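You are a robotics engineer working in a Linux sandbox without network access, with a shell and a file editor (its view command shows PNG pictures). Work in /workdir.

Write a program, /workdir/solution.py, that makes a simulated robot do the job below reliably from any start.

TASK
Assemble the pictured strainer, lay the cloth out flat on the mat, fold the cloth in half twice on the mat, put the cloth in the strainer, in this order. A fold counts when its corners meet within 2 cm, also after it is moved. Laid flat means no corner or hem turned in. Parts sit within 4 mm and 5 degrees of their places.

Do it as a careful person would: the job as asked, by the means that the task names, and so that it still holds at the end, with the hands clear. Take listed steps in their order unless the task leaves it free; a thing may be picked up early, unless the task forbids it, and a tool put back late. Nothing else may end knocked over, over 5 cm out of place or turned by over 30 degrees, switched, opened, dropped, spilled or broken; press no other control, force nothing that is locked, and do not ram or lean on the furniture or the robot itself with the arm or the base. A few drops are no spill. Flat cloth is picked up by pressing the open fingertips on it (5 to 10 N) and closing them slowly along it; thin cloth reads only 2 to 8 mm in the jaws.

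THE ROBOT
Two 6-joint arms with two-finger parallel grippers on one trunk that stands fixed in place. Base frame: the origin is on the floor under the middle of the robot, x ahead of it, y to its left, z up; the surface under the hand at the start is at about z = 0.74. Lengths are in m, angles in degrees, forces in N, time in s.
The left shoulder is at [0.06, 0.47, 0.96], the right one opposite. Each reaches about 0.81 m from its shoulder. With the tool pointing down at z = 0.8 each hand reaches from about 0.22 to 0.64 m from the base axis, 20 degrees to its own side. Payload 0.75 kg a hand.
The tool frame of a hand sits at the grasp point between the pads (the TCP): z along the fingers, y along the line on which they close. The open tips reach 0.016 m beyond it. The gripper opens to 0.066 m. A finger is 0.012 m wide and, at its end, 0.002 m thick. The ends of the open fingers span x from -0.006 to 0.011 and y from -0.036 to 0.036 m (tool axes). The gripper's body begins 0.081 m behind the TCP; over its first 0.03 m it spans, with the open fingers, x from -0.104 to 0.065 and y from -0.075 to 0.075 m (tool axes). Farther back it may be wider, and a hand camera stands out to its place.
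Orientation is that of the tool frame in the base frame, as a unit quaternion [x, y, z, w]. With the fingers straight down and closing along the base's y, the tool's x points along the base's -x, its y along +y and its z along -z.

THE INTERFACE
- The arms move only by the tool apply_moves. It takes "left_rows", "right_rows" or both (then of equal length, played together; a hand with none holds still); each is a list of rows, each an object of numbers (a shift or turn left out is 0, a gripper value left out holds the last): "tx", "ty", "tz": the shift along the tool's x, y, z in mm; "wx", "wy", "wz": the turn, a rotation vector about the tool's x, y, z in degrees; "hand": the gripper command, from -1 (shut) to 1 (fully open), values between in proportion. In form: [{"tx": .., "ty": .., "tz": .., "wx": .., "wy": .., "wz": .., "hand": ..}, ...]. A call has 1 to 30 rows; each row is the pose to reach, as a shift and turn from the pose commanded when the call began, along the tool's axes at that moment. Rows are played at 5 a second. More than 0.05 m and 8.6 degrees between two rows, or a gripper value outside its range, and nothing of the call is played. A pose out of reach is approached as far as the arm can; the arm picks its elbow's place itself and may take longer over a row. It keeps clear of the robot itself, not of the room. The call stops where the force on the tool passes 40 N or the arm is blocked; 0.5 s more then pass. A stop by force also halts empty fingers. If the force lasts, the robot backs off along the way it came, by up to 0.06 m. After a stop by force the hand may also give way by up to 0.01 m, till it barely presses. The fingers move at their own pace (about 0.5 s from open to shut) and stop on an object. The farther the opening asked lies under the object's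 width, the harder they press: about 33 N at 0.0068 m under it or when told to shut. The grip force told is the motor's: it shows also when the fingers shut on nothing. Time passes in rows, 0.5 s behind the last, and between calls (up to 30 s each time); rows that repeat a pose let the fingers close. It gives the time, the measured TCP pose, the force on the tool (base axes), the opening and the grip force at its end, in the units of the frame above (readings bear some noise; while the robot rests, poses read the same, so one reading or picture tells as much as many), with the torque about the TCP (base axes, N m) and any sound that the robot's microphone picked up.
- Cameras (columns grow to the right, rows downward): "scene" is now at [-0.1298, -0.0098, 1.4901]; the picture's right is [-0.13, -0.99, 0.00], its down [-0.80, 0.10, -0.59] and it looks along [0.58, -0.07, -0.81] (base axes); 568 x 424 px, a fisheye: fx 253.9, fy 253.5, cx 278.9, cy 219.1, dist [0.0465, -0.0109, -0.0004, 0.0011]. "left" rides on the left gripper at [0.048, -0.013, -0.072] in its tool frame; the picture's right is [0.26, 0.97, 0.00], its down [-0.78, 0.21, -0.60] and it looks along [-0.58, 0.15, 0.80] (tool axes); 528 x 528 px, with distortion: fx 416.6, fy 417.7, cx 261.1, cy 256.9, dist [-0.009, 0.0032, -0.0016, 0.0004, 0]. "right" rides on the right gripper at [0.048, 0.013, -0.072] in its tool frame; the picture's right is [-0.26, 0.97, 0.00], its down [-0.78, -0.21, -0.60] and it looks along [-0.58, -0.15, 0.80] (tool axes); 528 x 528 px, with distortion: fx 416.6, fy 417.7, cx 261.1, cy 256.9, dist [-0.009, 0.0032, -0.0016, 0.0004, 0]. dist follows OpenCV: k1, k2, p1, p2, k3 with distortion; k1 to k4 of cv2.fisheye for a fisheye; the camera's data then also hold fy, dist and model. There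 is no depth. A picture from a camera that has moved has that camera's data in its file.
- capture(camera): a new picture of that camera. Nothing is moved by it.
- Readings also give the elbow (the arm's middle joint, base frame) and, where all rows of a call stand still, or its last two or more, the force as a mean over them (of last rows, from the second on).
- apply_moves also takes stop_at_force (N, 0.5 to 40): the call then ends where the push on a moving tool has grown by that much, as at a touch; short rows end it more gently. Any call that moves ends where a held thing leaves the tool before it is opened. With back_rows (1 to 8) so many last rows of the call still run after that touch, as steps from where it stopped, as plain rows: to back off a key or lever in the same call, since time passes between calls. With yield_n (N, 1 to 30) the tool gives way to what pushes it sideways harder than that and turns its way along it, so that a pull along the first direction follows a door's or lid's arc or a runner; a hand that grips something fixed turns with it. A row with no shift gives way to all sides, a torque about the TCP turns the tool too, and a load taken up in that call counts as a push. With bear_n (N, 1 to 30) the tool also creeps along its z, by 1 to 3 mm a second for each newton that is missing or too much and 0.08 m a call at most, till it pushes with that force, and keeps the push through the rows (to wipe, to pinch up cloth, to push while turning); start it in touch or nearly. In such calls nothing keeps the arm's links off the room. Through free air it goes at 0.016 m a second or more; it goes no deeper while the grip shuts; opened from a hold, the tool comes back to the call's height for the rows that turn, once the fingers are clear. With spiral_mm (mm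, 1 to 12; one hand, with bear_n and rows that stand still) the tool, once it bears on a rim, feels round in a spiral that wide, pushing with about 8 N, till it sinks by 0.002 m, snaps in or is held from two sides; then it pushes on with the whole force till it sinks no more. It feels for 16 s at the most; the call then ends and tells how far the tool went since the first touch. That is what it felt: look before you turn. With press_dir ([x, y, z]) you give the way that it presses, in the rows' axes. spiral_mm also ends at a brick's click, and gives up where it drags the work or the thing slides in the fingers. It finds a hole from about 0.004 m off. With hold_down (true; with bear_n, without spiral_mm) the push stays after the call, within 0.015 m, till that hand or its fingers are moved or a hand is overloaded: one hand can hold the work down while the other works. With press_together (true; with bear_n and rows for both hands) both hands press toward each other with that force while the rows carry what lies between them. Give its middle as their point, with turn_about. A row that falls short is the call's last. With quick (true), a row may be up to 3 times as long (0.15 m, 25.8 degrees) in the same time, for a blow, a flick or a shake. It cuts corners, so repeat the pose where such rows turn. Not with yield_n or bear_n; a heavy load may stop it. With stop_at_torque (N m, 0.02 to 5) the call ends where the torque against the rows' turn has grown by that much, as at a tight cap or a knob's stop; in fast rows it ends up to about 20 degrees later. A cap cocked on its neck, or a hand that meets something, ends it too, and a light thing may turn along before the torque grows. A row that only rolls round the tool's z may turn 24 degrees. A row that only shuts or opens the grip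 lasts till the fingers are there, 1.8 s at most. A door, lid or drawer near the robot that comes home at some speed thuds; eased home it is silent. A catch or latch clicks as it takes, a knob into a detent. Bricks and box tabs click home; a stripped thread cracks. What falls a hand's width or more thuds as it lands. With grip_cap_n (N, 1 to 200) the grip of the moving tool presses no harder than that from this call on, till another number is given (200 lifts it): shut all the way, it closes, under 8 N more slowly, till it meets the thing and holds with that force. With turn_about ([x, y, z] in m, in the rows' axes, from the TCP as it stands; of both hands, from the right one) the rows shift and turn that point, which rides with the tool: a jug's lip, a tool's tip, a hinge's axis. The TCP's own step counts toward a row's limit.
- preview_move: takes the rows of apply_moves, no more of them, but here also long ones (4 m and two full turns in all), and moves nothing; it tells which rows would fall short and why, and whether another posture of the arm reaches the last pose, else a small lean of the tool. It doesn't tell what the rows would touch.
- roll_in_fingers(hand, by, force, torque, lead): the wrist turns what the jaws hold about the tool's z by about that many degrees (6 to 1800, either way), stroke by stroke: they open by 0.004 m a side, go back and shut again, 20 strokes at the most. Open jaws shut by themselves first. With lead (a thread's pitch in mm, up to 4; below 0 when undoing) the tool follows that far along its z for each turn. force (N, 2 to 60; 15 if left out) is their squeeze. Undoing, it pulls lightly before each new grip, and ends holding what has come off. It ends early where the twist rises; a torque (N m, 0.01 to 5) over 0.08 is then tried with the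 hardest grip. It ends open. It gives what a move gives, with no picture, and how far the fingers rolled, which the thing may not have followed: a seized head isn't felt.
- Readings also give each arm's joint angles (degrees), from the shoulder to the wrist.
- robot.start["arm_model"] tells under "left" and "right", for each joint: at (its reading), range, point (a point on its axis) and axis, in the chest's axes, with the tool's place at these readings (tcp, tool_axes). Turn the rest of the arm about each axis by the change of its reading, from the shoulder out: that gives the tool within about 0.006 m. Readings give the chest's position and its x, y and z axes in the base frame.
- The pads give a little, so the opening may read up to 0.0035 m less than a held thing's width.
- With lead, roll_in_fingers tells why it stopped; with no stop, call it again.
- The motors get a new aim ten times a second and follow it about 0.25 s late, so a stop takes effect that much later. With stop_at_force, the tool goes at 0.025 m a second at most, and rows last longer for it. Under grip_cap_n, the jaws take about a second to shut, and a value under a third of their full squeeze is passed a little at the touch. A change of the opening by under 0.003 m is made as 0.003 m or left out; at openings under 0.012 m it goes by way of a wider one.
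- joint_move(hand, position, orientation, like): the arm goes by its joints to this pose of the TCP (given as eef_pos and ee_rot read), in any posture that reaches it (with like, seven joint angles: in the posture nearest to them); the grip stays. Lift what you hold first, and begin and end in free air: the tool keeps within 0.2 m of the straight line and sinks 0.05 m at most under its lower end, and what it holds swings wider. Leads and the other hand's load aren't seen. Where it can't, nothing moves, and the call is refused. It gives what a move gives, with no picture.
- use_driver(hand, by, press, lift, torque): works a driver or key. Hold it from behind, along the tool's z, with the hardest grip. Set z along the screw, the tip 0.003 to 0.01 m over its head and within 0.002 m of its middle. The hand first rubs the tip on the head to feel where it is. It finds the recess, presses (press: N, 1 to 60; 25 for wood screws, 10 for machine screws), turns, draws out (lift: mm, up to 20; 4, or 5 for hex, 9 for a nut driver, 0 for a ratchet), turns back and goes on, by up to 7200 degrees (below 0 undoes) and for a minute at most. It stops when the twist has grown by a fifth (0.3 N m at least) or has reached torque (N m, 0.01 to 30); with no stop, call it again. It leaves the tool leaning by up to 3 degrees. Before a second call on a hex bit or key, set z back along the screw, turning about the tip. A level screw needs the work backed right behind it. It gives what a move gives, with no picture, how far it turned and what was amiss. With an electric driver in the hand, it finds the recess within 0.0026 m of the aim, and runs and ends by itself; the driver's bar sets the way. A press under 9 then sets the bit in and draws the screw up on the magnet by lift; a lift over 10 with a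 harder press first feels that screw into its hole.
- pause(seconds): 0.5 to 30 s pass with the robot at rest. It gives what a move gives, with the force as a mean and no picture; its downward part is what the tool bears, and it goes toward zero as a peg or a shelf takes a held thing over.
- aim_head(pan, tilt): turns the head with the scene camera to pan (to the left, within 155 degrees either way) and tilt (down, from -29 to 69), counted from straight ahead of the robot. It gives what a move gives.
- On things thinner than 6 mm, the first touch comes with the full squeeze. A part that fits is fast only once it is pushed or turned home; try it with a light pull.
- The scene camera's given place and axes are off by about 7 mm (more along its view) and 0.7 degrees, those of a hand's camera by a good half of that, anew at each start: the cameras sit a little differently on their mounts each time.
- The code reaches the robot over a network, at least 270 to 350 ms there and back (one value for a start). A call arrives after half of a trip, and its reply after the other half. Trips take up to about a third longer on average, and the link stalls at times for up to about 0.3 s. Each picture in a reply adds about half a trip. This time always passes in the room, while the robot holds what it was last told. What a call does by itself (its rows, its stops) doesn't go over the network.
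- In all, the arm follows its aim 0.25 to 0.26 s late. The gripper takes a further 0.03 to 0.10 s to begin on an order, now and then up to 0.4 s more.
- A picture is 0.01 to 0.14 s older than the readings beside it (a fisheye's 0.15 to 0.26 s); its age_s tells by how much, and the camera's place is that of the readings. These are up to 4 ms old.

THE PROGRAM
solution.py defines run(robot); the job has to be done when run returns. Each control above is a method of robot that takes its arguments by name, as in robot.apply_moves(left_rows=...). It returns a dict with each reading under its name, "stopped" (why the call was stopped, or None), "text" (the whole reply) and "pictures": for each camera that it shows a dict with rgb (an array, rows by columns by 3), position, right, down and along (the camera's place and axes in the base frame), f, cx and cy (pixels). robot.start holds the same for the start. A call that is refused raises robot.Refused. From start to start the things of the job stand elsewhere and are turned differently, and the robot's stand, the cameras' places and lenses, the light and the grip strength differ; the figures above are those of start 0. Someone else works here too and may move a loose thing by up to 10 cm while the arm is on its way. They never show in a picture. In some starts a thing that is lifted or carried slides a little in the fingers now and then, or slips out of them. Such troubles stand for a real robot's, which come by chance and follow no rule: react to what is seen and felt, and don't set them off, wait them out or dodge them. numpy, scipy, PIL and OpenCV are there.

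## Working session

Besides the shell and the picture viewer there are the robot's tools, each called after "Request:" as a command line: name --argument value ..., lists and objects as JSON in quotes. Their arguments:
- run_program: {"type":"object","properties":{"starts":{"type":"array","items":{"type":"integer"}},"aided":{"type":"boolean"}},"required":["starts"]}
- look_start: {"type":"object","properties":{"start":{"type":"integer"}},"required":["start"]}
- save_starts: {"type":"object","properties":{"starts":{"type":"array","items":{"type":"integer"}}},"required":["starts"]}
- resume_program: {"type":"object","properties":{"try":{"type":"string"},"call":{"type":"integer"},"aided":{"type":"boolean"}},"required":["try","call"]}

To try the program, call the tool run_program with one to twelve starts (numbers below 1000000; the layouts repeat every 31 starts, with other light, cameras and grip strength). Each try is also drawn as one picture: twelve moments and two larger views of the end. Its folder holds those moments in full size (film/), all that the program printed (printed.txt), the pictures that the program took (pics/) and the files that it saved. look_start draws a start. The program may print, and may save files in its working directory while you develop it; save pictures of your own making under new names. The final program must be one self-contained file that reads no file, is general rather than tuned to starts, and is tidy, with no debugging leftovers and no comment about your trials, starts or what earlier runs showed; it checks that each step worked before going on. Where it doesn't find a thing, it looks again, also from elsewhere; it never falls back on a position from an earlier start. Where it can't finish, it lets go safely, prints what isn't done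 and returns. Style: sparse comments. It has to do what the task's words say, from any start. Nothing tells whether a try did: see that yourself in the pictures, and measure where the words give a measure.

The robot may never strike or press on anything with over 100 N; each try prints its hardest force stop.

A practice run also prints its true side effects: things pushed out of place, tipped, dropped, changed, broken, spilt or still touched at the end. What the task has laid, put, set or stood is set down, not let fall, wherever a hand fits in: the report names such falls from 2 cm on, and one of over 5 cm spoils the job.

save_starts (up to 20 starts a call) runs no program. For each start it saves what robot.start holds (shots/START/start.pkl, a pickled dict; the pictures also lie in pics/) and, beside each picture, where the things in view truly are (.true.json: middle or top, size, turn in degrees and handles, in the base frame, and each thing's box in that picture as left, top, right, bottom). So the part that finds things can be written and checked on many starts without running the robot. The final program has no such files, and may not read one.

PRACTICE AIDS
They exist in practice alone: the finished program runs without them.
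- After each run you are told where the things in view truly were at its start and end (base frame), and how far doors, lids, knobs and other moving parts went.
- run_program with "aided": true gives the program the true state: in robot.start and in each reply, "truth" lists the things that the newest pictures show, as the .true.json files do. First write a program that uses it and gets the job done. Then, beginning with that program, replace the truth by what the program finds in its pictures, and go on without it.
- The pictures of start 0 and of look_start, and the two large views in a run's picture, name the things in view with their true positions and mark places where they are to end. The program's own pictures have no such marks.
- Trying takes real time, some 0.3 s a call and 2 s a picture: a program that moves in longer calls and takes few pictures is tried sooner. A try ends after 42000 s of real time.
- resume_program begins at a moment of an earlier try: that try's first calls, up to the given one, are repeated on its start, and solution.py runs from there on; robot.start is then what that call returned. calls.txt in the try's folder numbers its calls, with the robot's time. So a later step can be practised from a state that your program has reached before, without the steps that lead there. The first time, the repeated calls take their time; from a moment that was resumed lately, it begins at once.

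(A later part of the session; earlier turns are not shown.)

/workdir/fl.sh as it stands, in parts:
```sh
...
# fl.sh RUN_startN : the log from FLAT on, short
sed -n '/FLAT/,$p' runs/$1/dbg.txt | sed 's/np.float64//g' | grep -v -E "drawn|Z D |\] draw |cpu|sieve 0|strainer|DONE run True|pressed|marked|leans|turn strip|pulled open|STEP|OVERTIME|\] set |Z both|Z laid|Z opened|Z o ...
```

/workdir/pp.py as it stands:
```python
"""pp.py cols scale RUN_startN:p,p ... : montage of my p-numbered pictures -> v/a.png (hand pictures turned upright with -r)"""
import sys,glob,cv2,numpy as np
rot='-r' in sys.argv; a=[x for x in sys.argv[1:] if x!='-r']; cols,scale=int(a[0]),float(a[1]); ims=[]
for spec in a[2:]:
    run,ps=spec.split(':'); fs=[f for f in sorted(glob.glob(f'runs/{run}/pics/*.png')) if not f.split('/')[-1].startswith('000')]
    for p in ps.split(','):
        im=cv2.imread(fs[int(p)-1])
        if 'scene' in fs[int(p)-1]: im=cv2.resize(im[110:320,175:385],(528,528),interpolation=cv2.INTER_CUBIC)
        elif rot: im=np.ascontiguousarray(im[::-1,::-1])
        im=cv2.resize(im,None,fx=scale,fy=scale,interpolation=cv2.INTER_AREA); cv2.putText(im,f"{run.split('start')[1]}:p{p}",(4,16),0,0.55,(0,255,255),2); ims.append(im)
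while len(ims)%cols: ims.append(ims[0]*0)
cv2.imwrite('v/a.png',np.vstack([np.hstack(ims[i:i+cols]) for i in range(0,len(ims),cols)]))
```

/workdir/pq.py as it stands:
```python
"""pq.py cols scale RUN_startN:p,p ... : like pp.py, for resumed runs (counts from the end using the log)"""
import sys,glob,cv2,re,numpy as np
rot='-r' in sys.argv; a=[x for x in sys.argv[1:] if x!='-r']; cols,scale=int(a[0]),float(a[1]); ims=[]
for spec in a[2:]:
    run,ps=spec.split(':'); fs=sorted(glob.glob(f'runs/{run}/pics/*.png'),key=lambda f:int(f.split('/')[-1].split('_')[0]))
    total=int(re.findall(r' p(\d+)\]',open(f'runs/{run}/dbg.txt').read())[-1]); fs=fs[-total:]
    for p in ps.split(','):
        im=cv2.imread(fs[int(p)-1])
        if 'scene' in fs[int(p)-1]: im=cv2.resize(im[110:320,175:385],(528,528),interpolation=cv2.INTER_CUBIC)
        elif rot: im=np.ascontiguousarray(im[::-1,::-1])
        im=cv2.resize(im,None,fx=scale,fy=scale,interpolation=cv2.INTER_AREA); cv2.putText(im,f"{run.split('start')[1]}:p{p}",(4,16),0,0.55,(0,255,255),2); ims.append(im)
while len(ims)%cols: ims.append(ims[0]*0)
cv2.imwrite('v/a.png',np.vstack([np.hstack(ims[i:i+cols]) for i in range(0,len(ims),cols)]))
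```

Request:
run_program --starts '[248,249,250,251,252,253,254,262]' --aided true

```text
start 248: the program ran to its end; ended at 1509 s after 742 calls; force stops 0; side effects: none; picture: runs/073_start248/film.png
truly, at the start (base frame, m): bearer rail middle [0.568, -0.398, 0.757], turned -91.0 degrees; bearer rail middle [0.756, -0.447, 0.757], turned -93.0 degrees; bearer rail middle [0.659, -0.173, 0.757], turned -86.0 degrees; strainer middle [0.387, 0.274, 0.758], turned -86.0 degrees; cloth middle [0.605, 0.208, 0.757], its own corners [[0.647, 0.302, 0.741], [0.632, 0.202, 0.741], [0.604, 0.085, 0.748], [0.618, 0.283, 0.747]], 27% lying open; mat top [0.453, -0.05, 0.744], turned 90.0 degrees; strain sieve top [0.387, 0.274, 0.751], turned -86.0 degrees; stoneware dish middle [0.398, -0.375, 0.765], turned -90.0 degrees
truly, at the end (base frame, m): bearer rail middle [0.323, -0.375, 0.791], turned -90.0 degrees; bearer rail middle [0.473, -0.376, 0.791], turned -90.0 degrees; bearer rail middle [0.399, -0.374, 0.791], turned -90.0 degrees; strainer middle [0.398, -0.375, 0.809], turned -90.0 degrees; cloth middle [0.439, -0.058, 0.746], its own corners [[0.307, -0.152, 0.747], [0.58, -0.129, 0.745], [0.561, 0.074, 0.758], [0.3, 0.064, 0.745]], 86% lying open; mat top [0.453, -0.05, 0.744], turned 90.0 degrees; stoneware dish middle [0.398, -0.375, 0.765], turned -90.0 degrees

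start 249: the program ran to its end; ended at 917 s after 480 calls; force stops 0; side effects: none; picture: runs/073_start249/film.png
truly, at the start (base frame, m): bearer rail middle [0.558, -0.252, 0.757], turned -96.0 degrees; bearer rail middle [0.716, -0.315, 0.757], turned -87.0 degrees; bearer rail middle [0.633, -0.25, 0.757], turned -81.0 degrees; strainer middle [0.381, 0.395, 0.758], turned -84.0 degrees; cloth middle [0.584, 0.402, 0.755], its own corners [[0.677, 0.468, 0.742], [0.644, 0.372, 0.741], [0.53, 0.336, 0.741], [0.572, 0.469, 0.774]], 31% lying open; mat top [0.453, 0.1, 0.744], turned 90.0 degrees; strain sieve top [0.381, 0.395, 0.751], turned -84.0 degrees
truly, at the end (base frame, m): bearer rail middle [0.323, -0.225, 0.791], turned -90.0 degrees; bearer rail middle [0.473, -0.225, 0.791], turned -90.0 degrees; bearer rail middle [0.398, -0.224, 0.791], turned -90.0 degrees; strainer middle [0.398, -0.224, 0.809], turned -90.0 degrees; cloth middle [0.394, -0.225, 0.808], its own corners [[0.329, -0.282, 0.809], [0.326, -0.284, 0.806], [0.322, -0.279, 0.806], [0.324, -0.282, 0.805]], 25% lying open; mat top [0.453, 0.1, 0.744], turned 90.0 degrees; strain sieve top [0.398, -0.224, 0.802], turned -90.0 degrees; stoneware dish middle [0.398, -0.225, 0.765], turned -90.0 degrees

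start 250: the program ran to its end; ended at 959 s after 522 calls; force stops 0; side effects: none; picture: runs/073_start250/film.png
truly, at the start (base frame, m): bearer rail middle [0.565, -0.299, 0.757], turned -91.0 degrees; bearer rail middle [0.603, -0.27, 0.757], turned -90.0 degrees; bearer rail middle [0.685, -0.237, 0.757], turned -92.0 degrees; strainer middle [0.386, 0.444, 0.758], turned -179.0 degrees; cloth middle [0.571, 0.336, 0.757], its own corners [[0.643, 0.421, 0.741], [0.642, 0.331, 0.744], [0.532, 0.228, 0.742], [0.58, 0.382, 0.762]], 27% lying open; mat top [0.453, 0.05, 0.744], turned 90.0 degrees; strain sieve top [0.386, 0.444, 0.751], turned -179.0 degrees; stoneware dish middle [0.398, -0.275, 0.765], turned -90.0 degrees
truly, at the end (base frame, m): bearer rail middle [0.324, -0.275, 0.791], turned -90.0 degrees; bearer rail middle [0.398, -0.275, 0.791], turned -90.0 degrees; bearer rail middle [0.473, -0.276, 0.791], turned -90.0 degrees; strainer middle [0.398, -0.275, 0.809], turned 90.0 degrees; cloth middle [0.39, -0.271, 0.808], its own corners [[0.328, -0.324, 0.818], [0.326, -0.334, 0.809], [0.318, -0.329, 0.807], [0.321, -0.332, 0.807]], 26% lying open; mat top [0.453, 0.05, 0.744], turned 90.0 degrees; strain sieve top [0.398, -0.275, 0.802], turned -90.0 degrees; stoneware dish middle [0.398, -0.275, 0.765], turned -90.0 degrees

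start 251: the program ran to its end; ended at 1549 s after 754 calls; force stops 0; side effects: none; picture: runs/073_start251/film.png
truly, at the start (base frame, m): bearer rail middle [0.552, -0.363, 0.757], turned -89.0 degrees; bearer rail middle [0.601, -0.381, 0.757], turned -90.0 degrees; bearer rail middle [0.692, -0.368, 0.757], turned -91.0 degrees; strainer middle [0.378, 0.307, 0.758], turned 7.0 degrees; cloth middle [0.599, 0.244, 0.757], its own corners [[0.668, 0.329, 0.741], [0.64, 0.242, 0.741], [0.576, 0.154, 0.741], [0.602, 0.232, 0.781]], 29% lying open; mat top [0.453, -0.05, 0.744], turned 90.0 degrees; strain sieve top [0.378, 0.307, 0.751], turned 7.0 degrees
truly, at the end (base frame, m): bearer rail middle [0.323, -0.374, 0.791], turned -90.0 degrees; bearer rail middle [0.398, -0.374, 0.791], turned -90.0 degrees; bearer rail middle [0.472, -0.375, 0.791], turned -90.0 degrees; strainer middle [0.397, -0.375, 0.809], turned -90.0 degrees; cloth middle [0.4, -0.379, 0.81], its own corners [[0.321, -0.427, 0.806], [0.328, -0.426, 0.819], [0.32, -0.421, 0.811], [0.321, -0.421, 0.807]], 25% lying open; mat top [0.453, -0.05, 0.744], turned 90.0 degrees; strain sieve top [0.397, -0.375, 0.802], turned -90.0 degrees; stoneware dish middle [0.398, -0.375, 0.765], turned -90.0 degrees

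start 252: the program ran to its end; ended at 1503 s after 755 calls; force stops 0; side effects: none; picture: runs/073_start252/film.png
truly, at the start (base frame, m): bearer rail middle [0.548, -0.298, 0.757], turned -89.0 degrees; bearer rail middle [0.6, -0.284, 0.757], turned -87.0 degrees; bearer rail middle [0.706, -0.346, 0.757], turned -76.0 degrees; strainer middle [0.381, 0.453, 0.758], turned 7.0 degrees; cloth middle [0.604, 0.359, 0.758], its own corners [[0.682, 0.434, 0.741], [0.678, 0.333, 0.741], [0.567, 0.299, 0.741], [0.618, 0.408, 0.765]], 28% lying open; mat top [0.453, 0.05, 0.744], turned 90.0 degrees; strain sieve top [0.381, 0.453, 0.751], turned 7.0 degrees
truly, at the end (base frame, m): bearer rail middle [0.323, -0.274, 0.791], turned -90.0 degrees; bearer rail middle [0.398, -0.274, 0.791], turned -90.0 degrees; bearer rail middle [0.473, -0.274, 0.791], turned -90.0 degrees; strainer middle [0.399, -0.273, 0.809], turned -90.0 degrees; cloth middle [0.364, 0.139, 0.749], its own corners [[0.3, 0.206, 0.753], [0.304, 0.204, 0.747], [0.305, 0.208, 0.751], [0.295, 0.198, 0.748]], 26% lying open; mat top [0.453, 0.05, 0.744], turned 90.0 degrees; strain sieve top [0.399, -0.273, 0.802], turned -90.0 degrees; stoneware dish middle [0.398, -0.275, 0.765], turned -90.0 degrees

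start 253: the program ran to its end; ended at 1520 s after 726 calls; force stops 0; side effects: none; picture: runs/073_start253/film.png
truly, at the start (base frame, m): bearer rail middle [0.554, -0.361, 0.757], turned -89.0 degrees; bearer rail middle [0.635, -0.387, 0.757], turned -93.0 degrees; bearer rail middle [0.71, -0.41, 0.757], turned 96.0 degrees; strainer middle [0.372, 0.295, 0.758], turned -94.0 degrees; cloth middle [0.617, 0.239, 0.763], its own corners [[0.661, 0.328, 0.741], [0.643, 0.229, 0.741], [0.601, 0.123, 0.746], [0.646, 0.312, 0.765]], 22% lying open; mat top [0.453, -0.05, 0.744], turned 90.0 degrees; strain sieve top [0.372, 0.295, 0.751], turned -94.0 degrees
truly, at the end (base frame, m): bearer rail middle [0.323, -0.375, 0.791], turned -90.0 degrees; bearer rail middle [0.398, -0.374, 0.791], turned -90.0 degrees; bearer rail middle [0.473, -0.374, 0.791], turned 90.0 degrees; strainer middle [0.399, -0.375, 0.809], turned -90.0 degrees; cloth middle [0.433, -0.044, 0.746], its own corners [[0.573, 0.086, 0.757], [0.313, 0.086, 0.752], [0.291, -0.172, 0.747], [0.538, -0.141, 0.745]], 95% lying open; mat top [0.453, -0.05, 0.744], turned 90.0 degrees; strain sieve top [0.399, -0.375, 0.802], turned -90.0 degrees; stoneware dish middle [0.398, -0.375, 0.765], turned -90.0 degrees; leaflet middle [0.809, -0.019, 0.873], turned -86.0 degrees

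start 254: the program ran to its end; ended at 1107 s after 574 calls; force stops 0; side effects: none; picture: runs/073_start254/film.png
truly, at the start (base frame, m): bearer rail middle [0.552, -0.373, 0.757], turned -87.0 degrees; bearer rail middle [0.603, -0.385, 0.757], turned -89.0 degrees; bearer rail middle [0.682, -0.332, 0.757], turned -92.0 degrees; strainer middle [0.375, 0.322, 0.758], turned 84.0 degrees; cloth middle [0.613, 0.262, 0.758], its own corners [[0.685, 0.328, 0.741], [0.648, 0.24, 0.741], [0.573, 0.196, 0.749], [0.603, 0.34, 0.757]], 23% lying open; mat top [0.453, -0.05, 0.744], turned 90.0 degrees; strain sieve top [0.375, 0.322, 0.751], turned 84.0 degrees
truly, at the end (base frame, m): bearer rail middle [0.323, -0.375, 0.791], turned -90.0 degrees; bearer rail middle [0.399, -0.376, 0.791], turned -90.0 degrees; bearer rail middle [0.474, -0.376, 0.791], turned -90.0 degrees; strainer middle [0.399, -0.376, 0.809], turned 90.0 degrees; cloth middle [0.391, -0.377, 0.807], its own corners [[0.329, -0.435, 0.817], [0.322, -0.443, 0.803], [0.319, -0.44, 0.808], [0.329, -0.441, 0.811]], 26% lying open; mat top [0.453, -0.05, 0.744], turned 90.0 degrees; strain sieve top [0.399, -0.376, 0.802], turned -90.0 degrees; stoneware dish middle [0.398, -0.375, 0.765], turned -90.0 degrees

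start 262: the program ran to its end; ended at 1552 s after 796 calls; force stops 0; side effects: none; picture: runs/073_start262/film.png
truly, at the start (base frame, m): bearer rail middle [0.566, -0.297, 0.757], turned -89.0 degrees; bearer rail middle [0.612, -0.285, 0.757], turned -88.0 degrees; bearer rail middle [0.657, -0.26, 0.757], turned -87.0 degrees; strainer middle [0.379, 0.383, 0.758], turned 1.0 degrees; cloth middle [0.571, 0.336, 0.757], its own corners [[0.643, 0.421, 0.741], [0.642, 0.331, 0.744], [0.532, 0.228, 0.742], [0.58, 0.382, 0.762]], 27% lying open; mat top [0.453, 0.05, 0.744], turned 90.0 degrees; strain sieve top [0.379, 0.383, 0.751], turned 1.0 degrees; stoneware dish middle [0.398, -0.275, 0.765], turned -90.0 degrees
truly, at the end (base frame, m): bearer rail middle [0.324, -0.274, 0.791], turned -90.0 degrees; bearer rail middle [0.399, -0.275, 0.791], turned -90.0 degrees; bearer rail middle [0.474, -0.274, 0.791], turned -90.0 degrees; strainer middle [0.4, -0.275, 0.809], turned -90.0 degrees; cloth middle [0.434, 0.036, 0.747], its own corners [[0.561, -0.102, 0.757], [0.301, -0.09, 0.745], [0.3, 0.17, 0.753], [0.554, 0.158, 0.764]], 93% lying open; mat top [0.453, 0.05, 0.744], turned 90.0 degrees; strain sieve top [0.4, -0.275, 0.802], turned -90.0 degrees; stoneware dish middle [0.398, -0.275, 0.765], turned -90.0 degrees
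```

```bash
cd /workdir && for s in 248 249 250 251 252 253 254 262; do echo == $s; grep -E "unmoved|ASSEMBLED|FLAT|AGAIN|FINISHED|FAILED|OVERTIME|TROUBLE|spread |Z close|STOPPED|SOUND" runs/073_start$s/dbg.txt | sed 's/np.float64//g' | cut -c1-140; done; python3 an79.py 073
```

```text
== 248
[161 263s p41] unmoved? [1, (0.25)] [0.387, 0.274, 0.758] [0.3868 0.2758]
[163 266s p41] unmoved? [1, (0.25)] [0.388, 0.272, 0.758] [0.3868 0.2758]
[176 290s p44] unmoved? [1, (1.0)] [0.389, -0.003, 0.762] [ 0.3896 -0.0007]
[179 293s p45] unmoved? [1, (1.0), (0.8333333333333334)] [0.389, -0.003, 0.762] [ 0.3896 -0.0007]
[204 338s p49] ASSEMBLED
[368 656s p73] FLAT open 1.0 top 0.756 [[582, -124, 3], [308, -132, 1], [304, 140, 12], [576, 149, 8]] sides [275 272 272 273]
[408 743s p79] spread left 3 0.0154 0.016 11
[408 743s p79] Z close held [-19, -24, 10] free [-14, 5, 1] h-f [-271, 9, -2] h [38, 152] z [7, 8, 11, 1] most 287 [66.0, 66.0]
[412 749s p80] spread left 0 0.035 0.016 0
[412 749s p80] Z close held [-19, -24, 10] free [-14, 5, 1] h-f [-271, 9, -2] h [38, 152] z [7, 8, 11, 1] most 287 [66.0, 66.0]
[412 749s p80] AGAIN 0
[558 1070s p93] FLAT open 0.98 top 0.759 [[582, -117, 6], [554, 149, 15], [291, 139, 1], [315, -132, 1]] sides [269 264 272 268]
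[598 1154s p99] spread left 3 0.0079 0.016 11
[598 1154s p99] Z close held [5, -12, 9] free [-2, 7, 4] h-f [-267, 4, -1] h [38, 151] z [15, 19, 21, 12] most 270 [66.0, 66.0]
[602 1160s p100] spread left 0 0.0222 0.016 0
[602 1160s p100] Z close held [5, -12, 9] free [-2, 7, 4] h-f [-267, 4, -1] h [38, 151] z [15, 19, 21, 12] most 270 [66.0, 66.0]
[602 1160s p100] AGAIN 0
[742 1508s p111] OVERTIME
== 249
[149 244s p40] unmoved? [1, (0.5)] [0.381, 0.395, 0.758] [0.3831 0.3936]
[151 247s p40] unmoved? [1, (0.5)] [0.381, 0.393, 0.758] [0.3831 0.3936]
[164 272s p43] unmoved? [1, (0.9583333333333334)] [0.387, 0.05, 0.762] [0.3868 0.0485]
[168 276s p44] unmoved? [1, (0.9583333333333334), (0.8333333333333334)] [0.386, 0.05, 0.762] [0.3868 0.0485]
[190 310s p48] ASSEMBLED
[274 501s p58] TROUBLE Failed("the hands do not reach the cloth's corners") ['square_up', 'smooth_singly', 'smooth']
[290 533s p62] FLAT open 0.99 top 0.757 [[302, 115, 2], [572, 109, 13], [567, -163, 12], [297, -161, 5]] sides [270 272 270 276]
[328 619s p68] spread left 3 0.0 0.016 7
[328 619s p68] Z close held [1, -4, 9] free [-4, -8, 16] h-f [-248, 108, -2] h [67, 167] z [6, 22, 16, 7] most 272 [65.6, 65.9]
[332 625s p69] spread left 0 0.0 0.016 0
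[332 625s p69] Z close held [1, -4, 9] free [-4, -8, 16] h-f [-248, 108, -2] h [67, 167] z [6, 22, 16, 7] most 272 [65.6, 65.9]
[479 914s p90] spread right 1 0.0142 0.018 0
[479 914s p90] Z close held [-3, -2, -3] free [-2, 3, 1] h-f [4, -3, 2] h [49, -383] z [61, 62, 62, 65] most 8 [65.9, 65.6]
[479 914s p90] FINISHED
== 250
[152 242s p41] unmoved? [1, (1.0)] [0.386, 0.444, 0.758] [0.3809 0.4465]
[155 245s p42] unmoved? [1, (1.0), (0.8333333333333334)] [0.384, 0.444, 0.758] [0.3809 0.4465]
[169 276s p45] unmoved? [1, (1.0)] [0.387, 0.002, 0.762] [0.3857 0.0044]
[172 279s p46] unmoved? [1, (1.0), (0.8333333333333334)] [0.385, 0.002, 0.762] [0.3857 0.0044]
[201 321s p52] unmoved? [1, (1.0)] [0.399, -0.274, 0.814] [ 0.4023 -0.2702]
[204 324s p53] unmoved? [1, (1.0), (0.8333333333333334)] [0.397, -0.274, 0.814] [ 0.4023 -0.2702]
[232 365s p59] ASSEMBLED
[340 603s p75] FLAT open 0.98 top 0.754 [[298, 118, 6], [571, 121, 9], [577, -152, 9], [305, -156, 1]] sides [273 273 272 274]
[379 689s p81] spread left 3 0.0007 0.016 7
[379 689s p81] Z close held [3, -1, 11] free [2, -2, 2] h-f [-260, 80, -4] h [57, 164] z [9, 11, 12, 1] most 275 [66.1, 65.5]
[383 694s p82] spread left 0 0.0078 0.016 0
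[383 694s p82] Z close held [3, -1, 11] free [2, -2, 2] h-f [-260, 80, -4] h [57, 164] z [9, 11, 12, 1] most 275 [66.1, 65.5]
[521 956s p99] spread right 1 0.0107 0.018 0
[521 956s p99] Z close held [-2, -10, -9] free [-3, 3, 0] h-f [7, 2, 6] h [52, -380] z [63, 63, 65, 74] most 15 [65.8, 65.8]
[521 956s p99] FINISHED
== 251
[148 258s p40] unmoved? [1, (0.8888888888888888)] [0.378, 0.307, 0.758] [0.388  0.3068]
[151 262s p41] unmoved? [1, (0.8888888888888888), (0.8333333333333334)] [0.379, 0.307, 0.758] [0.388  0.3068]
[167 295s p44] unmoved? [1, (0.0)] [0.459, -0.064, 0.762] [0.3979 0.0028]
[180 317s p48] unmoved? [1, (0.5)] [0.459, -0.064, 0.762] [ 0.4668 -0.0642]
[182 320s p48] unmoved? [1, (0.5)] [0.459, -0.064, 0.762] [ 0.4668 -0.0642]
[195 343s p51] unmoved? [1, (1.0)] [0.389, 0.003, 0.762] [0.3977 0.0026]
[198 346s p52] unmoved? [1, (1.0), (0.65)] [0.39, 0.003, 0.762] [0.3977 0.0026]
[221 386s p56] ASSEMBLED
[246 441s p64] TROUBLE Failed('no two corners of the cloth are in reach') ['lay_by_corners']
[420 837s p82] FLAT open 0.99 top 0.758 [[577, 142, 8], [587, -124, 8], [317, -143, 2], [303, 130, 2]] sides [266 271 273 274]
[459 925s p88] spread left 3 0.0071 0.016 7
[459 925s p88] Z close held [-1, 2, 4] free [-7, 1, 12] h-f [-269, 8, 3] h [36, 160] z [1, 13, 12, 8] most 273 [65.9, 65.9]
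[463 931s p89] spread left 0 0.0174 0.016 4
[463 931s p89] Z close held [-1, 2, 4] free [-7, 1, 12] h-f [-269, 8, 3] h [36, 160] z [1, 13, 12, 8] most 273 [65.9, 65.9]
[463 931s p89] AGAIN 0
[535 1089s p94] STOPPED stopped in row 4 (left hand): the held thing left the tool; the commanded pose is now the measured one
[585 1197s p100] FLAT open 0.99 top 0.756 [[323, -158, 2], [294, 109, 12], [566, 151, 1], [592, -125, 2]] sides [269 275 277 271]
[624 1282s p106] spread left 3 0.0045 0.016 7
[624 1282s p106] Z close held [-5, 3, 8] free [-3, -3, 2] h-f [-273, 7, 0] h [34, 161] z [4, 6, 9, 1] most 277 [65.5, 65.5]
[628 1288s p107] spread left 0 0.0 0.016 4
[628 1288s p107] Z close held [-5, 3, 8] free [-3, -3, 2] h-f [-273, 7, 0] h [34, 161] z [4, 6, 9, 1] most 277 [65.5, 65.5]
[754 1548s p123] OVERTIME
== 252
[153 252s p41] unmoved? [1, (1.0)] [0.381, 0.453, 0.758] [0.3803 0.4467]
[157 256s p42] unmoved? [1, (1.0), (0.8333333333333334)] [0.38, 0.453, 0.758] [0.3803 0.4467]
[172 288s p45] unmoved? [1, (1.0)] [0.387, 0.008, 0.762] [0.3829 0.002 ]
[176 292s p46] unmoved? [1, (1.0), (0.7391304347826086)] [0.386, 0.008, 0.762] [0.3829 0.002 ]
[204 342s p50] ASSEMBLED
[255 455s p55] STOPPED stopped in row 3 (right hand): the held thing left the tool; the commanded pose is now the measured one
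[623 1244s p92] FLAT open 0.98 top 0.758 [[299, 128, 1], [288, -146, 1], [555, -166, 11], [570, 110, 8]] sides [274 268 276 272]
[663 1334s p98] spread left 3 0.0071 0.016 8
[663 1334s p98] Z close held [4, -3, 5] free [6, -2, 3] h-f [-264, 78, -4] h [54, 164] z [12, 15, 12, 7] most 280 [65.9, 65.9]
[667 1340s p99] spread left 0 0.0079 0.016 0
[667 1340s p99] Z close held [4, -3, 5] free [6, -2, 3] h-f [-264, 78, -4] h [54, 164] z [12, 15, 12, 7] most 280 [65.9, 65.9]
[755 1502s p110] OVERTIME
== 253
[151 250s p40] unmoved? [1, (0.375)] [0.372, 0.295, 0.758] [0.3751 0.2934]
[153 253s p40] unmoved? [1, (0.375)] [0.372, 0.293, 0.758] [0.3751 0.2934]
[168 280s p43] unmoved? [1, (1.0)] [0.386, 0.0, 0.762] [ 0.3862 -0.0018]
[171 283s p44] unmoved? [1, (1.0), (0.6666666666666666)] [0.386, 0.0, 0.762] [ 0.3862 -0.0018]
[172 286s p44] STOPPED stopped in row 4 (right hand): the held thing left the tool; the commanded pose is now the measured one
[191 321s p49] unmoved? [1, (0.5)] [0.381, -0.002, 0.762] [ 0.3822 -0.0022]
[193 324s p49] unmoved? [1, (0.5)] [0.381, -0.002, 0.762] [ 0.3822 -0.0022]
[208 349s p52] unmoved? [1, (0.9583333333333334)] [0.387, 0.001, 0.762] [ 0.3879 -0.0008]
[212 353s p53] unmoved? [1, (0.9583333333333334), (0.6666666666666666)] [0.387, 0.001, 0.762] [ 0.3879 -0.0008]
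[233 389s p57] ASSEMBLED
[485 974s p80] STOPPED stopped in row 4 (right hand): the held thing left the tool; the commanded pose is now the measured one
[556 1133s p88] FLAT open 1.0 top 0.756 [[296, 150, 9], [306, -117, 10], [571, -121, 8], [565, 156, 12]] sides [267 265 277 269]
[598 1220s p94] spread left 3 0.0233 0.016 11
[598 1220s p94] Z close held [-1, -3, 19] free [11, 10, 15] h-f [-269, 24, 2] h [34, 155] z [1, 16, 20, 1] most 275 [66.0, 65.7]
[598 1220s p94] AGAIN 0
[726 1520s p102] OVERTIME
== 254
[147 248s p40] unmoved? [1, (0.375)] [0.375, 0.322, 0.758] [0.3777 0.3289]
[149 252s p40] unmoved? [1, (0.375)] [0.375, 0.321, 0.758] [0.3777 0.3289]
[164 278s p43] unmoved? [1, (0.0)] [0.427, -0.039, 0.762] [0.3928 0.0021]
[180 309s p48] unmoved? [1, (0.4166666666666667)] [0.427, -0.039, 0.762] [ 0.4337 -0.0325]
[182 313s p48] unmoved? [1, (0.4166666666666667)] [0.427, -0.039, 0.762] [ 0.4337 -0.0325]
[195 336s p51] unmoved? [1, (0.9583333333333334)] [0.39, -0.004, 0.762] [0.3964 0.0027]
[200 341s p52] unmoved? [1, (0.9583333333333334), (0.9047619047619048)] [0.389, -0.004, 0.762] [0.3964 0.0027]
[201 343s p52] STOPPED stopped in row 4 (right hand): the held thing left the tool; the commanded pose is now the measured one
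[218 378s p57] unmoved? [1, (0.4166666666666667)] [0.388, -0.006, 0.762] [0.395 0.   ]
[220 381s p57] unmoved? [1, (0.4166666666666667)] [0.388, -0.007, 0.762] [0.395 0.   ]
[234 405s p60] unmoved? [1, (1.0)] [0.39, -0.003, 0.762] [0.3961 0.0032]
[237 408s p61] unmoved? [1, (1.0), (0.9545454545454546)] [0.389, -0.003, 0.762] [0.3961 0.0032]
[258 445s p65] ASSEMBLED
[391 736s p78] FLAT open 0.96 top 0.76 [[314, 145, 16], [311, -116, 3], [581, -125, 11], [582, 145, 8]] sides [261 270 270 268]
[431 826s p84] spread left 3 0.0123 0.016 11
[431 826s p84] Z close held [4, -2, 9] free [5, -3, 14] h-f [-269, 17, -2] h [39, 158] z [1, 15, 10, 1] most 274 [66.0, 65.7]
[435 831s p85] spread left 0 0.0117 0.016 0
[435 831s p85] Z close held [4, -2, 9] free [5, -3, 14] h-f [-269, 17, -2] h [39, 158] z [1, 15, 10, 1] most 274 [66.0, 65.7]
[573 1104s p102] spread right 1 0.0168 0.018 0
[573 1104s p102] Z close held [0, -6, -6] free [-3, 3, 5] h-f [8, 4, 8] h [55, -389] z [59, 64, 67, 73] most 17 [65.9, 66.0]
[573 1104s p102] FINISHED
== 262
[147 242s p40] unmoved? [1, (1.0)] [0.379, 0.383, 0.758] [0.3818 0.3785]
[150 245s p41] unmoved? [1, (1.0), (0.13043478260869565)] [0.377, 0.383, 0.758] [0.3818 0.3785]
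[163 268s p45] unmoved? [1, (1.0)] [0.377, 0.383, 0.758] [0.38   0.3792]
[166 271s p46] unmoved? [1, (1.0), (0.4583333333333333)] [0.375, 0.383, 0.758] [0.38   0.3792]
[182 304s p49] unmoved? [1, (0.96)] [0.387, 0.006, 0.762] [0.3875 0.002 ]
[186 308s p50] unmoved? [1, (0.96), (0.8333333333333334)] [0.386, 0.006, 0.762] [0.3875 0.002 ]
[210 348s p54] ASSEMBLED
[294 526s p62] STOPPED stopped in row 2 (left hand): the held thing left the tool; the commanded pose is now the measured one
[376 700s p74] FLAT open 0.99 top 0.756 [[570, 112, 7], [297, 122, 5], [290, -152, 1], [566, -163, 1]] sides [273 274 277 275]
[430 809s p82] spread left 3 0.0022 0.016 7
[430 809s p82] Z close held [-2, -3, 9] free [-1, 3, 2] h-f [-258, 75, 0] h [58, 170] z [5, 7, 10, 1] most 270 [65.7, 65.9]
[434 814s p83] spread left 0 0.0125 0.016 0
[434 814s p83] Z close held [-2, -3, 9] free [-1, 3, 2] h-f [-258, 75, 0] h [58, 170] z [5, 7, 10, 1] most 270 [65.7, 65.9]
[570 1079s p100] spread right 1 0.029 0.018 0
[570 1079s p100] Z close held [2, -10, -7] free [0, 5, 0] h-f [14, -10, 9] h [48, -376] z [59, 59, 65, 72] most 23 [65.7, 65.7]
[570 1079s p100] AGAIN 0
[621 1208s p108] STOPPED stopped in row 4 (right hand): the held thing left the tool; the commanded pose is now the measured one
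[726 1408s p117] STOPPED stopped in row 2 (left hand): the held thing left the tool; the commanded pose is now the measured one
[762 1485s p119] STOPPED stopped in row 9 (right hand): the held thing left the tool; the commanded pose is now the measured one
[778 1516s p121] STOPPED stopped in row 4 (right hand): the held thing left the tool; the commanded pose is now the measured one
[796 1551s p125] OVERTIME
073:248 no fold 2
073:248 no fold 2
073:249 f [  1  -9] h [  3  -3] | al [  0   2  -5  -0] out [  0  -1   6  -0] z [  3   3   1   7] 10 | al [  1   3  -1  -4] out [ -0  -3   2   0] z 7 8
073:250 f [  3  -1] h [  3   0] | al [  2   4  -2  -2] out [  1  -1   8  -6] z [  6   7   7  19] 19 | al [  2   5  -2  -4] out [  1  -1   3  -7] z16 15
073:251 no fold 2
073:251 f [ -2  -4] h [ -6   2] | al [  1  -1   2  -4] out [ -0  -2   0   7] z [  2   4   5  16] 16 | al [ -0   0   1  -7] out [  3  -3  -2   2] z17 14
073:252 f [  6   1] h [  5  -1] | al [ -2   2  -6   3] out [ -2  -3   8   2] z [  3   7   4   9] 14
073:253 no fold 2
073:254 f [  6  -2] h [  4  -1] | al [  2   5  -6  -2] out [  1  -1   4  -7] z [  1   6   8  19] 19 | al [  3   6  -3  -3] out [  3  -0   0  -6] z15 17
073:262 f [ -2   2] h [ -0  -4] | al [  9   8 -16  -8] out [ -5  -3  14   3] z [  1   2   6   6] 30 | al [  6   6  -9  -6] out [ -1  -6  11   1] z14 23
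```

```bash
cd /workdir && python3 pq.py 4 0.72 073_start248:79,80,99,100 073_start251:88,89 073_start253:94 073_start254:84,85 073_start262:83 073_start249:68,69
```

```text
(no output)
```

View /workdir/v/a.png

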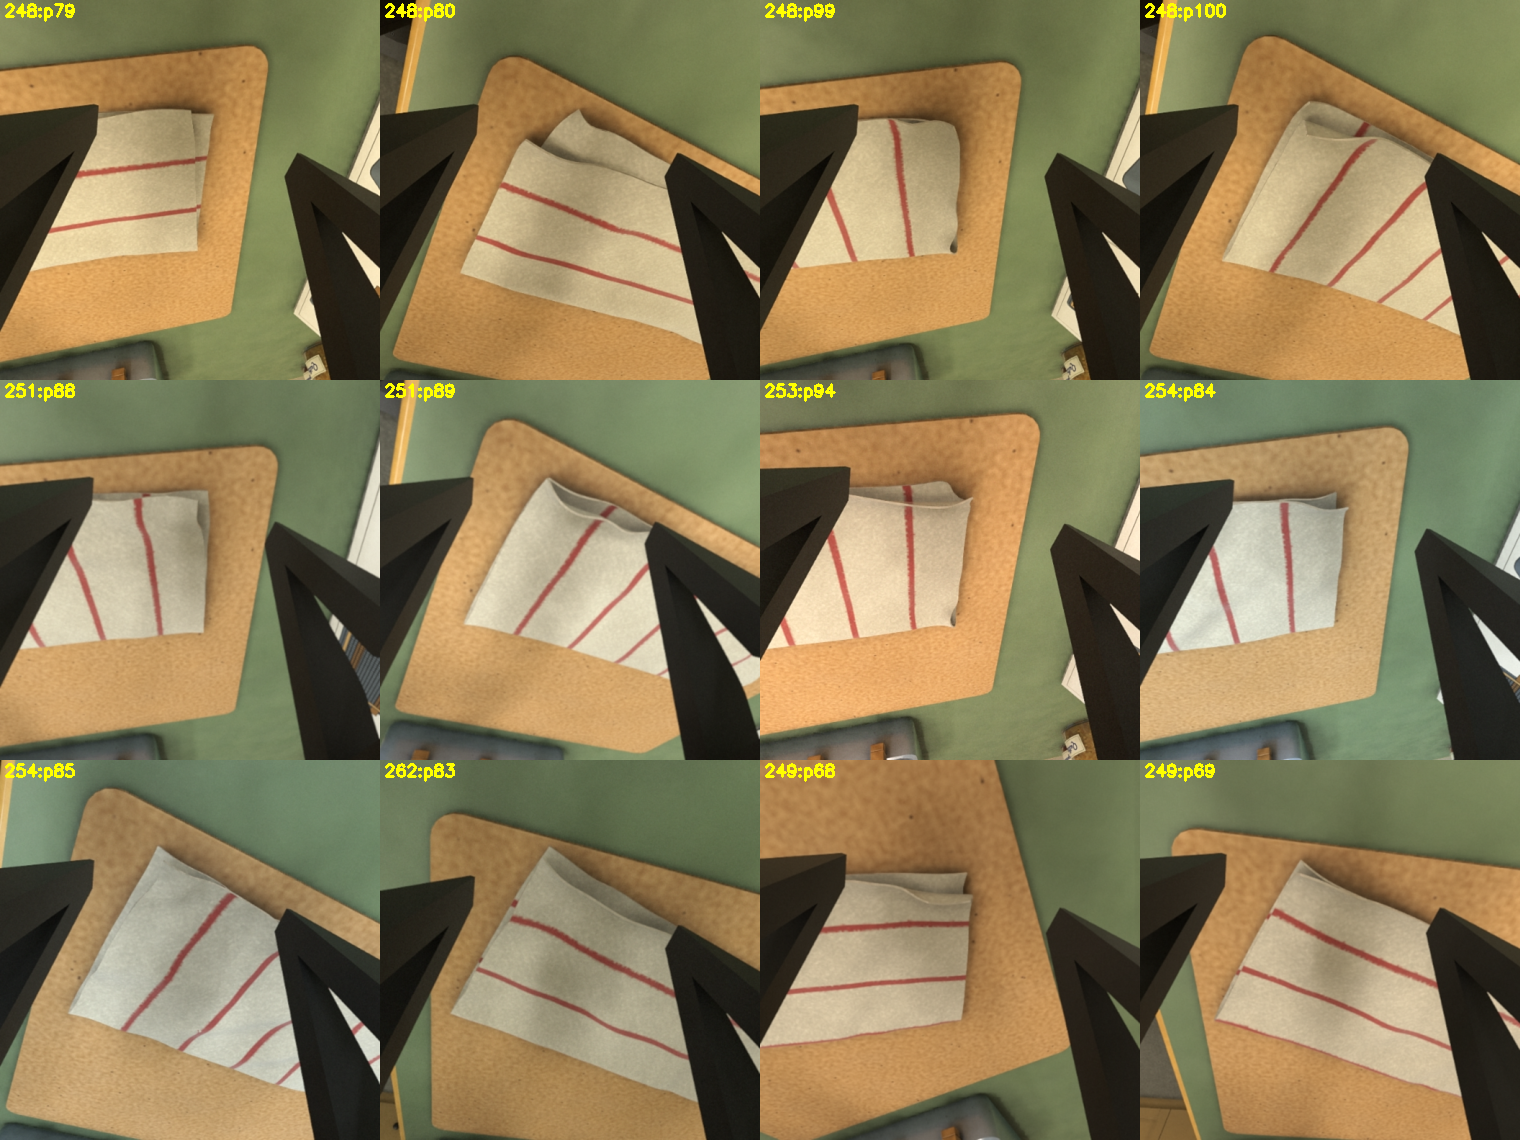

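```bash
cd /workdir && grep -A14 "FLAT" runs/073_start248/dbg.txt | grep -E "FLAT|pressed|pinched|lifted|seen|folded" | cut -c1-250; grep -B8 "FLAT" runs/073_start248/dbg.txt | cut -c1-150 | head -9;  python3 an88.py 073 072 | cut -c1-230; grep -A40 "STEP fold_again" runs/073_start262/dbg.txt | grep -v "Z D\|drawn" | cut -c1-200 | head -32
```

```text
[368 656s p73] FLAT open 1.0 top 0.756 [[582, -124, 3], [308, -132, 1], [304, 140, 12], [576, 149, 8]] sides [275 272 272 273]
[375 672s p74] pressed [('left', array([-0.1, -1.2,  1.9, -0.1, -0.1, -0.1]), [-2.1, 2.0, 11.7], array([0., 1., 0.]), 0), ('right', array([ 0.6,  0.6,  0.8,  0.1, -0.2,  0. ]), [-0.5, -2.3, 13.0], array([0., 1., 0.]), 0)]
[376 675s p74] pinched [('left', 0.002, array([-0.4, -1.3,  1.7])), ('right', 0.0019, array([-0.4,  1. ,  1. ]))] [40, 40]
[379 682s p74] Z lifted held [26, 21, 29] free [6, 16, -5] h-f [-13, 267, -4] h [227, 141] z [41, 36, 49, 20] most 286 [2.0, 1.9]
[386 696s p76] Z seen held [-23, 18, 10] free [5, 14, 1] h-f [6, 270, -2] h [203, 141] z [7, 8, 11, 1] most 286 [65.5, 66.0]
[386 696s p76] folded? 1 0.5389 [276. 136. 291. 139.] 0.0085
[558 1070s p93] FLAT open 0.98 top 0.759 [[582, -117, 6], [554, 149, 15], [291, 139, 1], [315, -132, 1]] sides [269 264 272 268]
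[565 1085s p94] pressed [('left', array([ 1. , -0. ,  1.5, -0.2, -0.1, -0.2]), [-0.3, 1.0, 11.5], array([-0.1,  1. ,  0. ]), 0), ('right', array([ 0.7,  0.4,  0.8,  0.2, -0.2,  0.1]), [0.7, 0.1, 13.7], array([-0.1,  1. ,  0. ]), 0)]
[566 1088s p94] pinched [('left', 0.002, array([0.4, 0.8, 1.7])), ('right', 0.002, array([-0.5,  0.4,  0.9]))] [40, 40]
[569 1095s p94] Z lifted held [20, -2, 12] free [16, -1, -3] h-f [2, 263, 3] h [241, 138] z [42, 39, 49, 37] most 264 [2.0, 1.9]
[576 1109s p96] Z seen held [-11, -6, 10] free [6, 1, 4] h-f [-3, 265, -1] h [198, 141] z [15, 19, 21, 11] most 269 [66.0, 66.0]
[576 1109s p96] folded? 1 0.5255 [276. 135. 281. 138.] 0.006
[362 648s p71] drawn -1 [([0.2, -0.3, -0.1], [-1.1, 1.3, 4.6]), ([-0.5, 1.5, -1.1], [-5.8, -2.6, 4.1])]
[362 648s p71] Z D [0.0, 0.0]
[364 652s p71] DONE run True [0.0, 0.0]
[368 656s p73] SQUARED open 1.0 top 0.756 [[582, -124, 3], [308, -132, 1], [304, 140, 12], [576, 149, 8]] sides [275 272 272 273]
[368 656s p73] square? 1.0701 [277. 280. 279. 278.] 0.0074 [7, 1, 3, 2]
[368 656s p73] on mat -0.0224
[368 656s p73] square? 1.0701 [277. 280. 279. 278.] 0.0074 [7, 1, 3, 2]
[368 656s p73] on mat -0.0224
[368 656s p73] FLAT open 1.0 top 0.756 [[582, -124, 3], [308, -132, 1], [304, 140, 12], [576, 149, 8]] sides [275 272 272 273]
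073:249 H-34 [ 28 113] [ -5 -11  12] | f -1 [-25 -14] [ 10   4] | f -0 [-23 -12] [  3  -1] | f  4 [ -7   2] [  5  -9] | f -5 [ -6  -1] [  7   0]
073:250 H-26 [ 26 115] [  6 -15   8] | f -4 [-21 -17] [ 10  -5] | f-11 [-20 -14] [  9  -4] | f-11 [ -5 -23] [  7 -12] | f-17 [ -5  -5] [  8  -6]
073:251 H-11 [ 31 118] [  2  -6   4] | f -3 [-18 -26] [  8 -11] | f -3 [ -5 -18] [  0 -16] | f -1 [  2 -10] [  2  -2] | f -6 [  2  -4] [  1   8]
073:252 H-27 [ 28 113] [  4  -8   8] | f -2 [-29 -15] [ 11   4] | f -5 [-21  -8] [  7   1] | f -2 [ -8   3] [ 12   1] | f -2 [ -6   3] [ 11   4]
073:254 H-14 [ 34 116] [  2  -1   2] | f -3 [-22 -16] [  1 -11] | f  1 [-15  -8] [ -2 -12] | f  1 [-11  -6] [  5  -6] | f-15 [ -9  -5] [  4  -7]
073:262 H-27 [ 32 112] [  6  -6   6] | f -6 [-31 -25] [ 12  -1] | f -4 [-29 -23] [  8  -3] | f -6 [-22  -9] [ 17   3] | f-11 [-24 -16] [ 17   7]
072:224 H-15 [ 28 119] [ -4  -2   0] | f  0 [-20  -9] [ -5 -11] | f  0 [-13  -4] [ -3 -10] | f  1 [ -9  -2] [  3  -2] | f -3 [ -8  -1] [  4   2]
072:225 H-11 [ 30 119] [  0 -12   8] | f -3 [-22 -15] [  7   4] | f  0 [-10  -2] [ -1  -6] | f  1 [ -2   2] [  5   6] | f  0 [ -2   1] [  5   9]
072:226 H-22 [ 36 118] [  8  -0   0] | f -2 [-32 -33] [ -0  -9] | f -2 [-16 -17] [ -4 -15] | f  1 [ -7  -1] [  6  -7] | f  2 [ -8  -0] [  7  -4]
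072:227 H-11 [ 32 116] [  0  -2   4] | f -3 [-22 -18] [  2  -4] | f -3 [-10  -7] [  3  -2] | f -3 [ -7  -2] [  9   3] | f -4 [ -5  -3] [ 10   5]
072:228 H-26 [ 32 116] [  6  -8  12] | f -3 [-27 -23] [  2   3] | f -4 [-18 -14] [  0   1] | f -2 [-15  -7] [ 10   6] | f -1 [-12  -6] [ 14   9]
072:229 H-29 [ 34 116] [  0  -4   8] | f -1 [-25 -31] [  2  -8] | f -3 [-19 -24] [  3  -8] | f -0 [-13  -8] [  9  -2] | f -7 [-12 -11] [ 12   1]
072:230 H-27 [ 27 119] [  0  -2  -0] | f  4 [-34 -19] [  7   8] | f  7 [-30 -16] [  6   8] | f  7 [-16  -4] [ 15  13] | f-17 [-12  -3] [ 15  14]
072:232 H-23 [ 30 112] [  2  -8   8] | f -0 [-23 -20] [  2  -4] | f -5 [-17 -13] [  3  -3] | f -2 [ -9  -5] [  3  -3] | f -4 [ -7  -5] [  3  -0]
[434 814s p83] STEP fold_again
[434 814s p83] scoop 55 25 23.6085 0.0202 [0.3683 0.2224 0.7566] [ 13.  42. 109.  60.  66. -55.]
[441 827s p83] set [ 0.4 -0.4  0.   0.2 -0.  -0.3] 0.5
[441 827s p83] slide right 84 [ 0.0035 -0.084   0.    ] [ 0.0089  0.0319 -0.    ] -9.4986 [-0.5 -0.7 -0.5]
[450 842s p83] Z pushed held [-3, -3, 9] free [0, 3, 2] h-f [-244, 125, 4] h [73, 207] z [5, 7, 15, 6] most 275 [44.5, 65.9]
[452 844s p84] Z clamped held [-1, -2, 5] free [0, 4, 2] h-f [-243, 122, 18] h [74, 205] z [5, 7, 27, 22] most 273 [2.5, 65.9]
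[452 844s p84] bite left [[26, 0, -25], [26, 5, -24]]
[454 846s p85] pulled [[353.5, 216.0], [289.3, 90.9], [471.1, -5.2], [622.4, 75.4]] [ 1.4 -0.7] [ 30.1 112.5] -25.0858 -27.7094
[454 846s p85] pulled open 0.51 top 0.771 [[353, 204, 27], [354, 206, 21], [596, 80, 5], [596, 84, 7]] sides [  6 273   4 272]
[454 846s p85] hem 0.0315 width 0.1125
[454 846s p85] turnover 180 30 13 50 [0.5569 0.1233 0.76  ]
[459 855s p85] pressed [('right', array([-0.4,  1. ,  2.8,  0.2, -0.1,  0.2]), [-0.6, -1.7, 6.3], array([-0.4, -0.8, -0.3]), 19)]
[460 856s p85] pinched [('right', 0.0019, array([ 2.2, -0.3,  2.9]))] [40]
[460 856s p85] Z both held [1, -1, 3] free [0, 2, 2] h-f [-236, 124, 22] h [74, 202] z [5, 7, 29, 26] most 268 [2.5, 1.9]
[464 865s p87] aim [ 5.5 -6.   6.5]
[464 865s p87] Z hover held [1, 14, -8] free [0, 3, 2] h-f [-22, 18, 38] h [296, 85] z [5, 7, 40, 48] most 50 [2.5, 1.9]
[464 865s p87] slack 0.006
[466 868s p87] Z over held [-1, 13, -8] free [1, 3, 2] h-f [-22, 14, 27] h [305, 78] z [5, 7, 29, 37] most 39 [2.5, 1.9]
[468 872s p87] Z laid held [-2, 11, -6] free [0, 3, 2] h-f [-23, 15, 26] h [304, 78] z [5, 7, 29, 35] most 40 [2.5, 29.6]
[469 873s p87] Z opened held [-5, 17, -5] free [0, 3, 2] h-f [-14, 11, 24] h [313, 74] z [5, 7, 27, 32] most 34 [16.2, 29.6]
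[471 877s p87] Z released held [-5, 18, -13] free [0, 3, 2] h-f [-9, 16, 11] h [318, 78] z [4, 6, 10, 23] most 29 [16.2, 29.6]
[472 880s p87] DONE run True [16.2, 29.6]
[476 886s p89] Z seen held [-7, 18, -11] free [0, 3, 2] h-f [-9, 16, 9] h [318, 77] z [4, 6, 9, 20] most 29 [65.9, 65.7]
[476 886s p89] folded? 1 0.2745 [138. 136. 149. 140.] 0.0054
[476 886s p89] STEP pat
[484 906s p89] pressed [('left', array([ 2. , -3.1,  3.4, -1.2, -0.4,  0.6]), [4.0, -2.8, 9.9], array([-0.9, -0.1, -0.4]), 24)]
[485 908s p89] pinched [('left', 0.0, array([-0.8, -2.4,  3.4]))] [0]
[486 910s p89] DONE run True [0.0, 65.7]
[486 910s p89] STEP pat
[494 926s p89] pressed [('left', array([ 1.7, -2.1,  1.6,  0.2, -0.6, -0.3]), [2.6, -3.1, 10.4], array([-0.1,  0.9, -0.4]), 24)]
[495 928s p89] pinched [('left', 0.0, array([ 0.7, -1. ,  1.6]))] [0]
[496 930s p89] DONE run True [0.0, 65.7]
```

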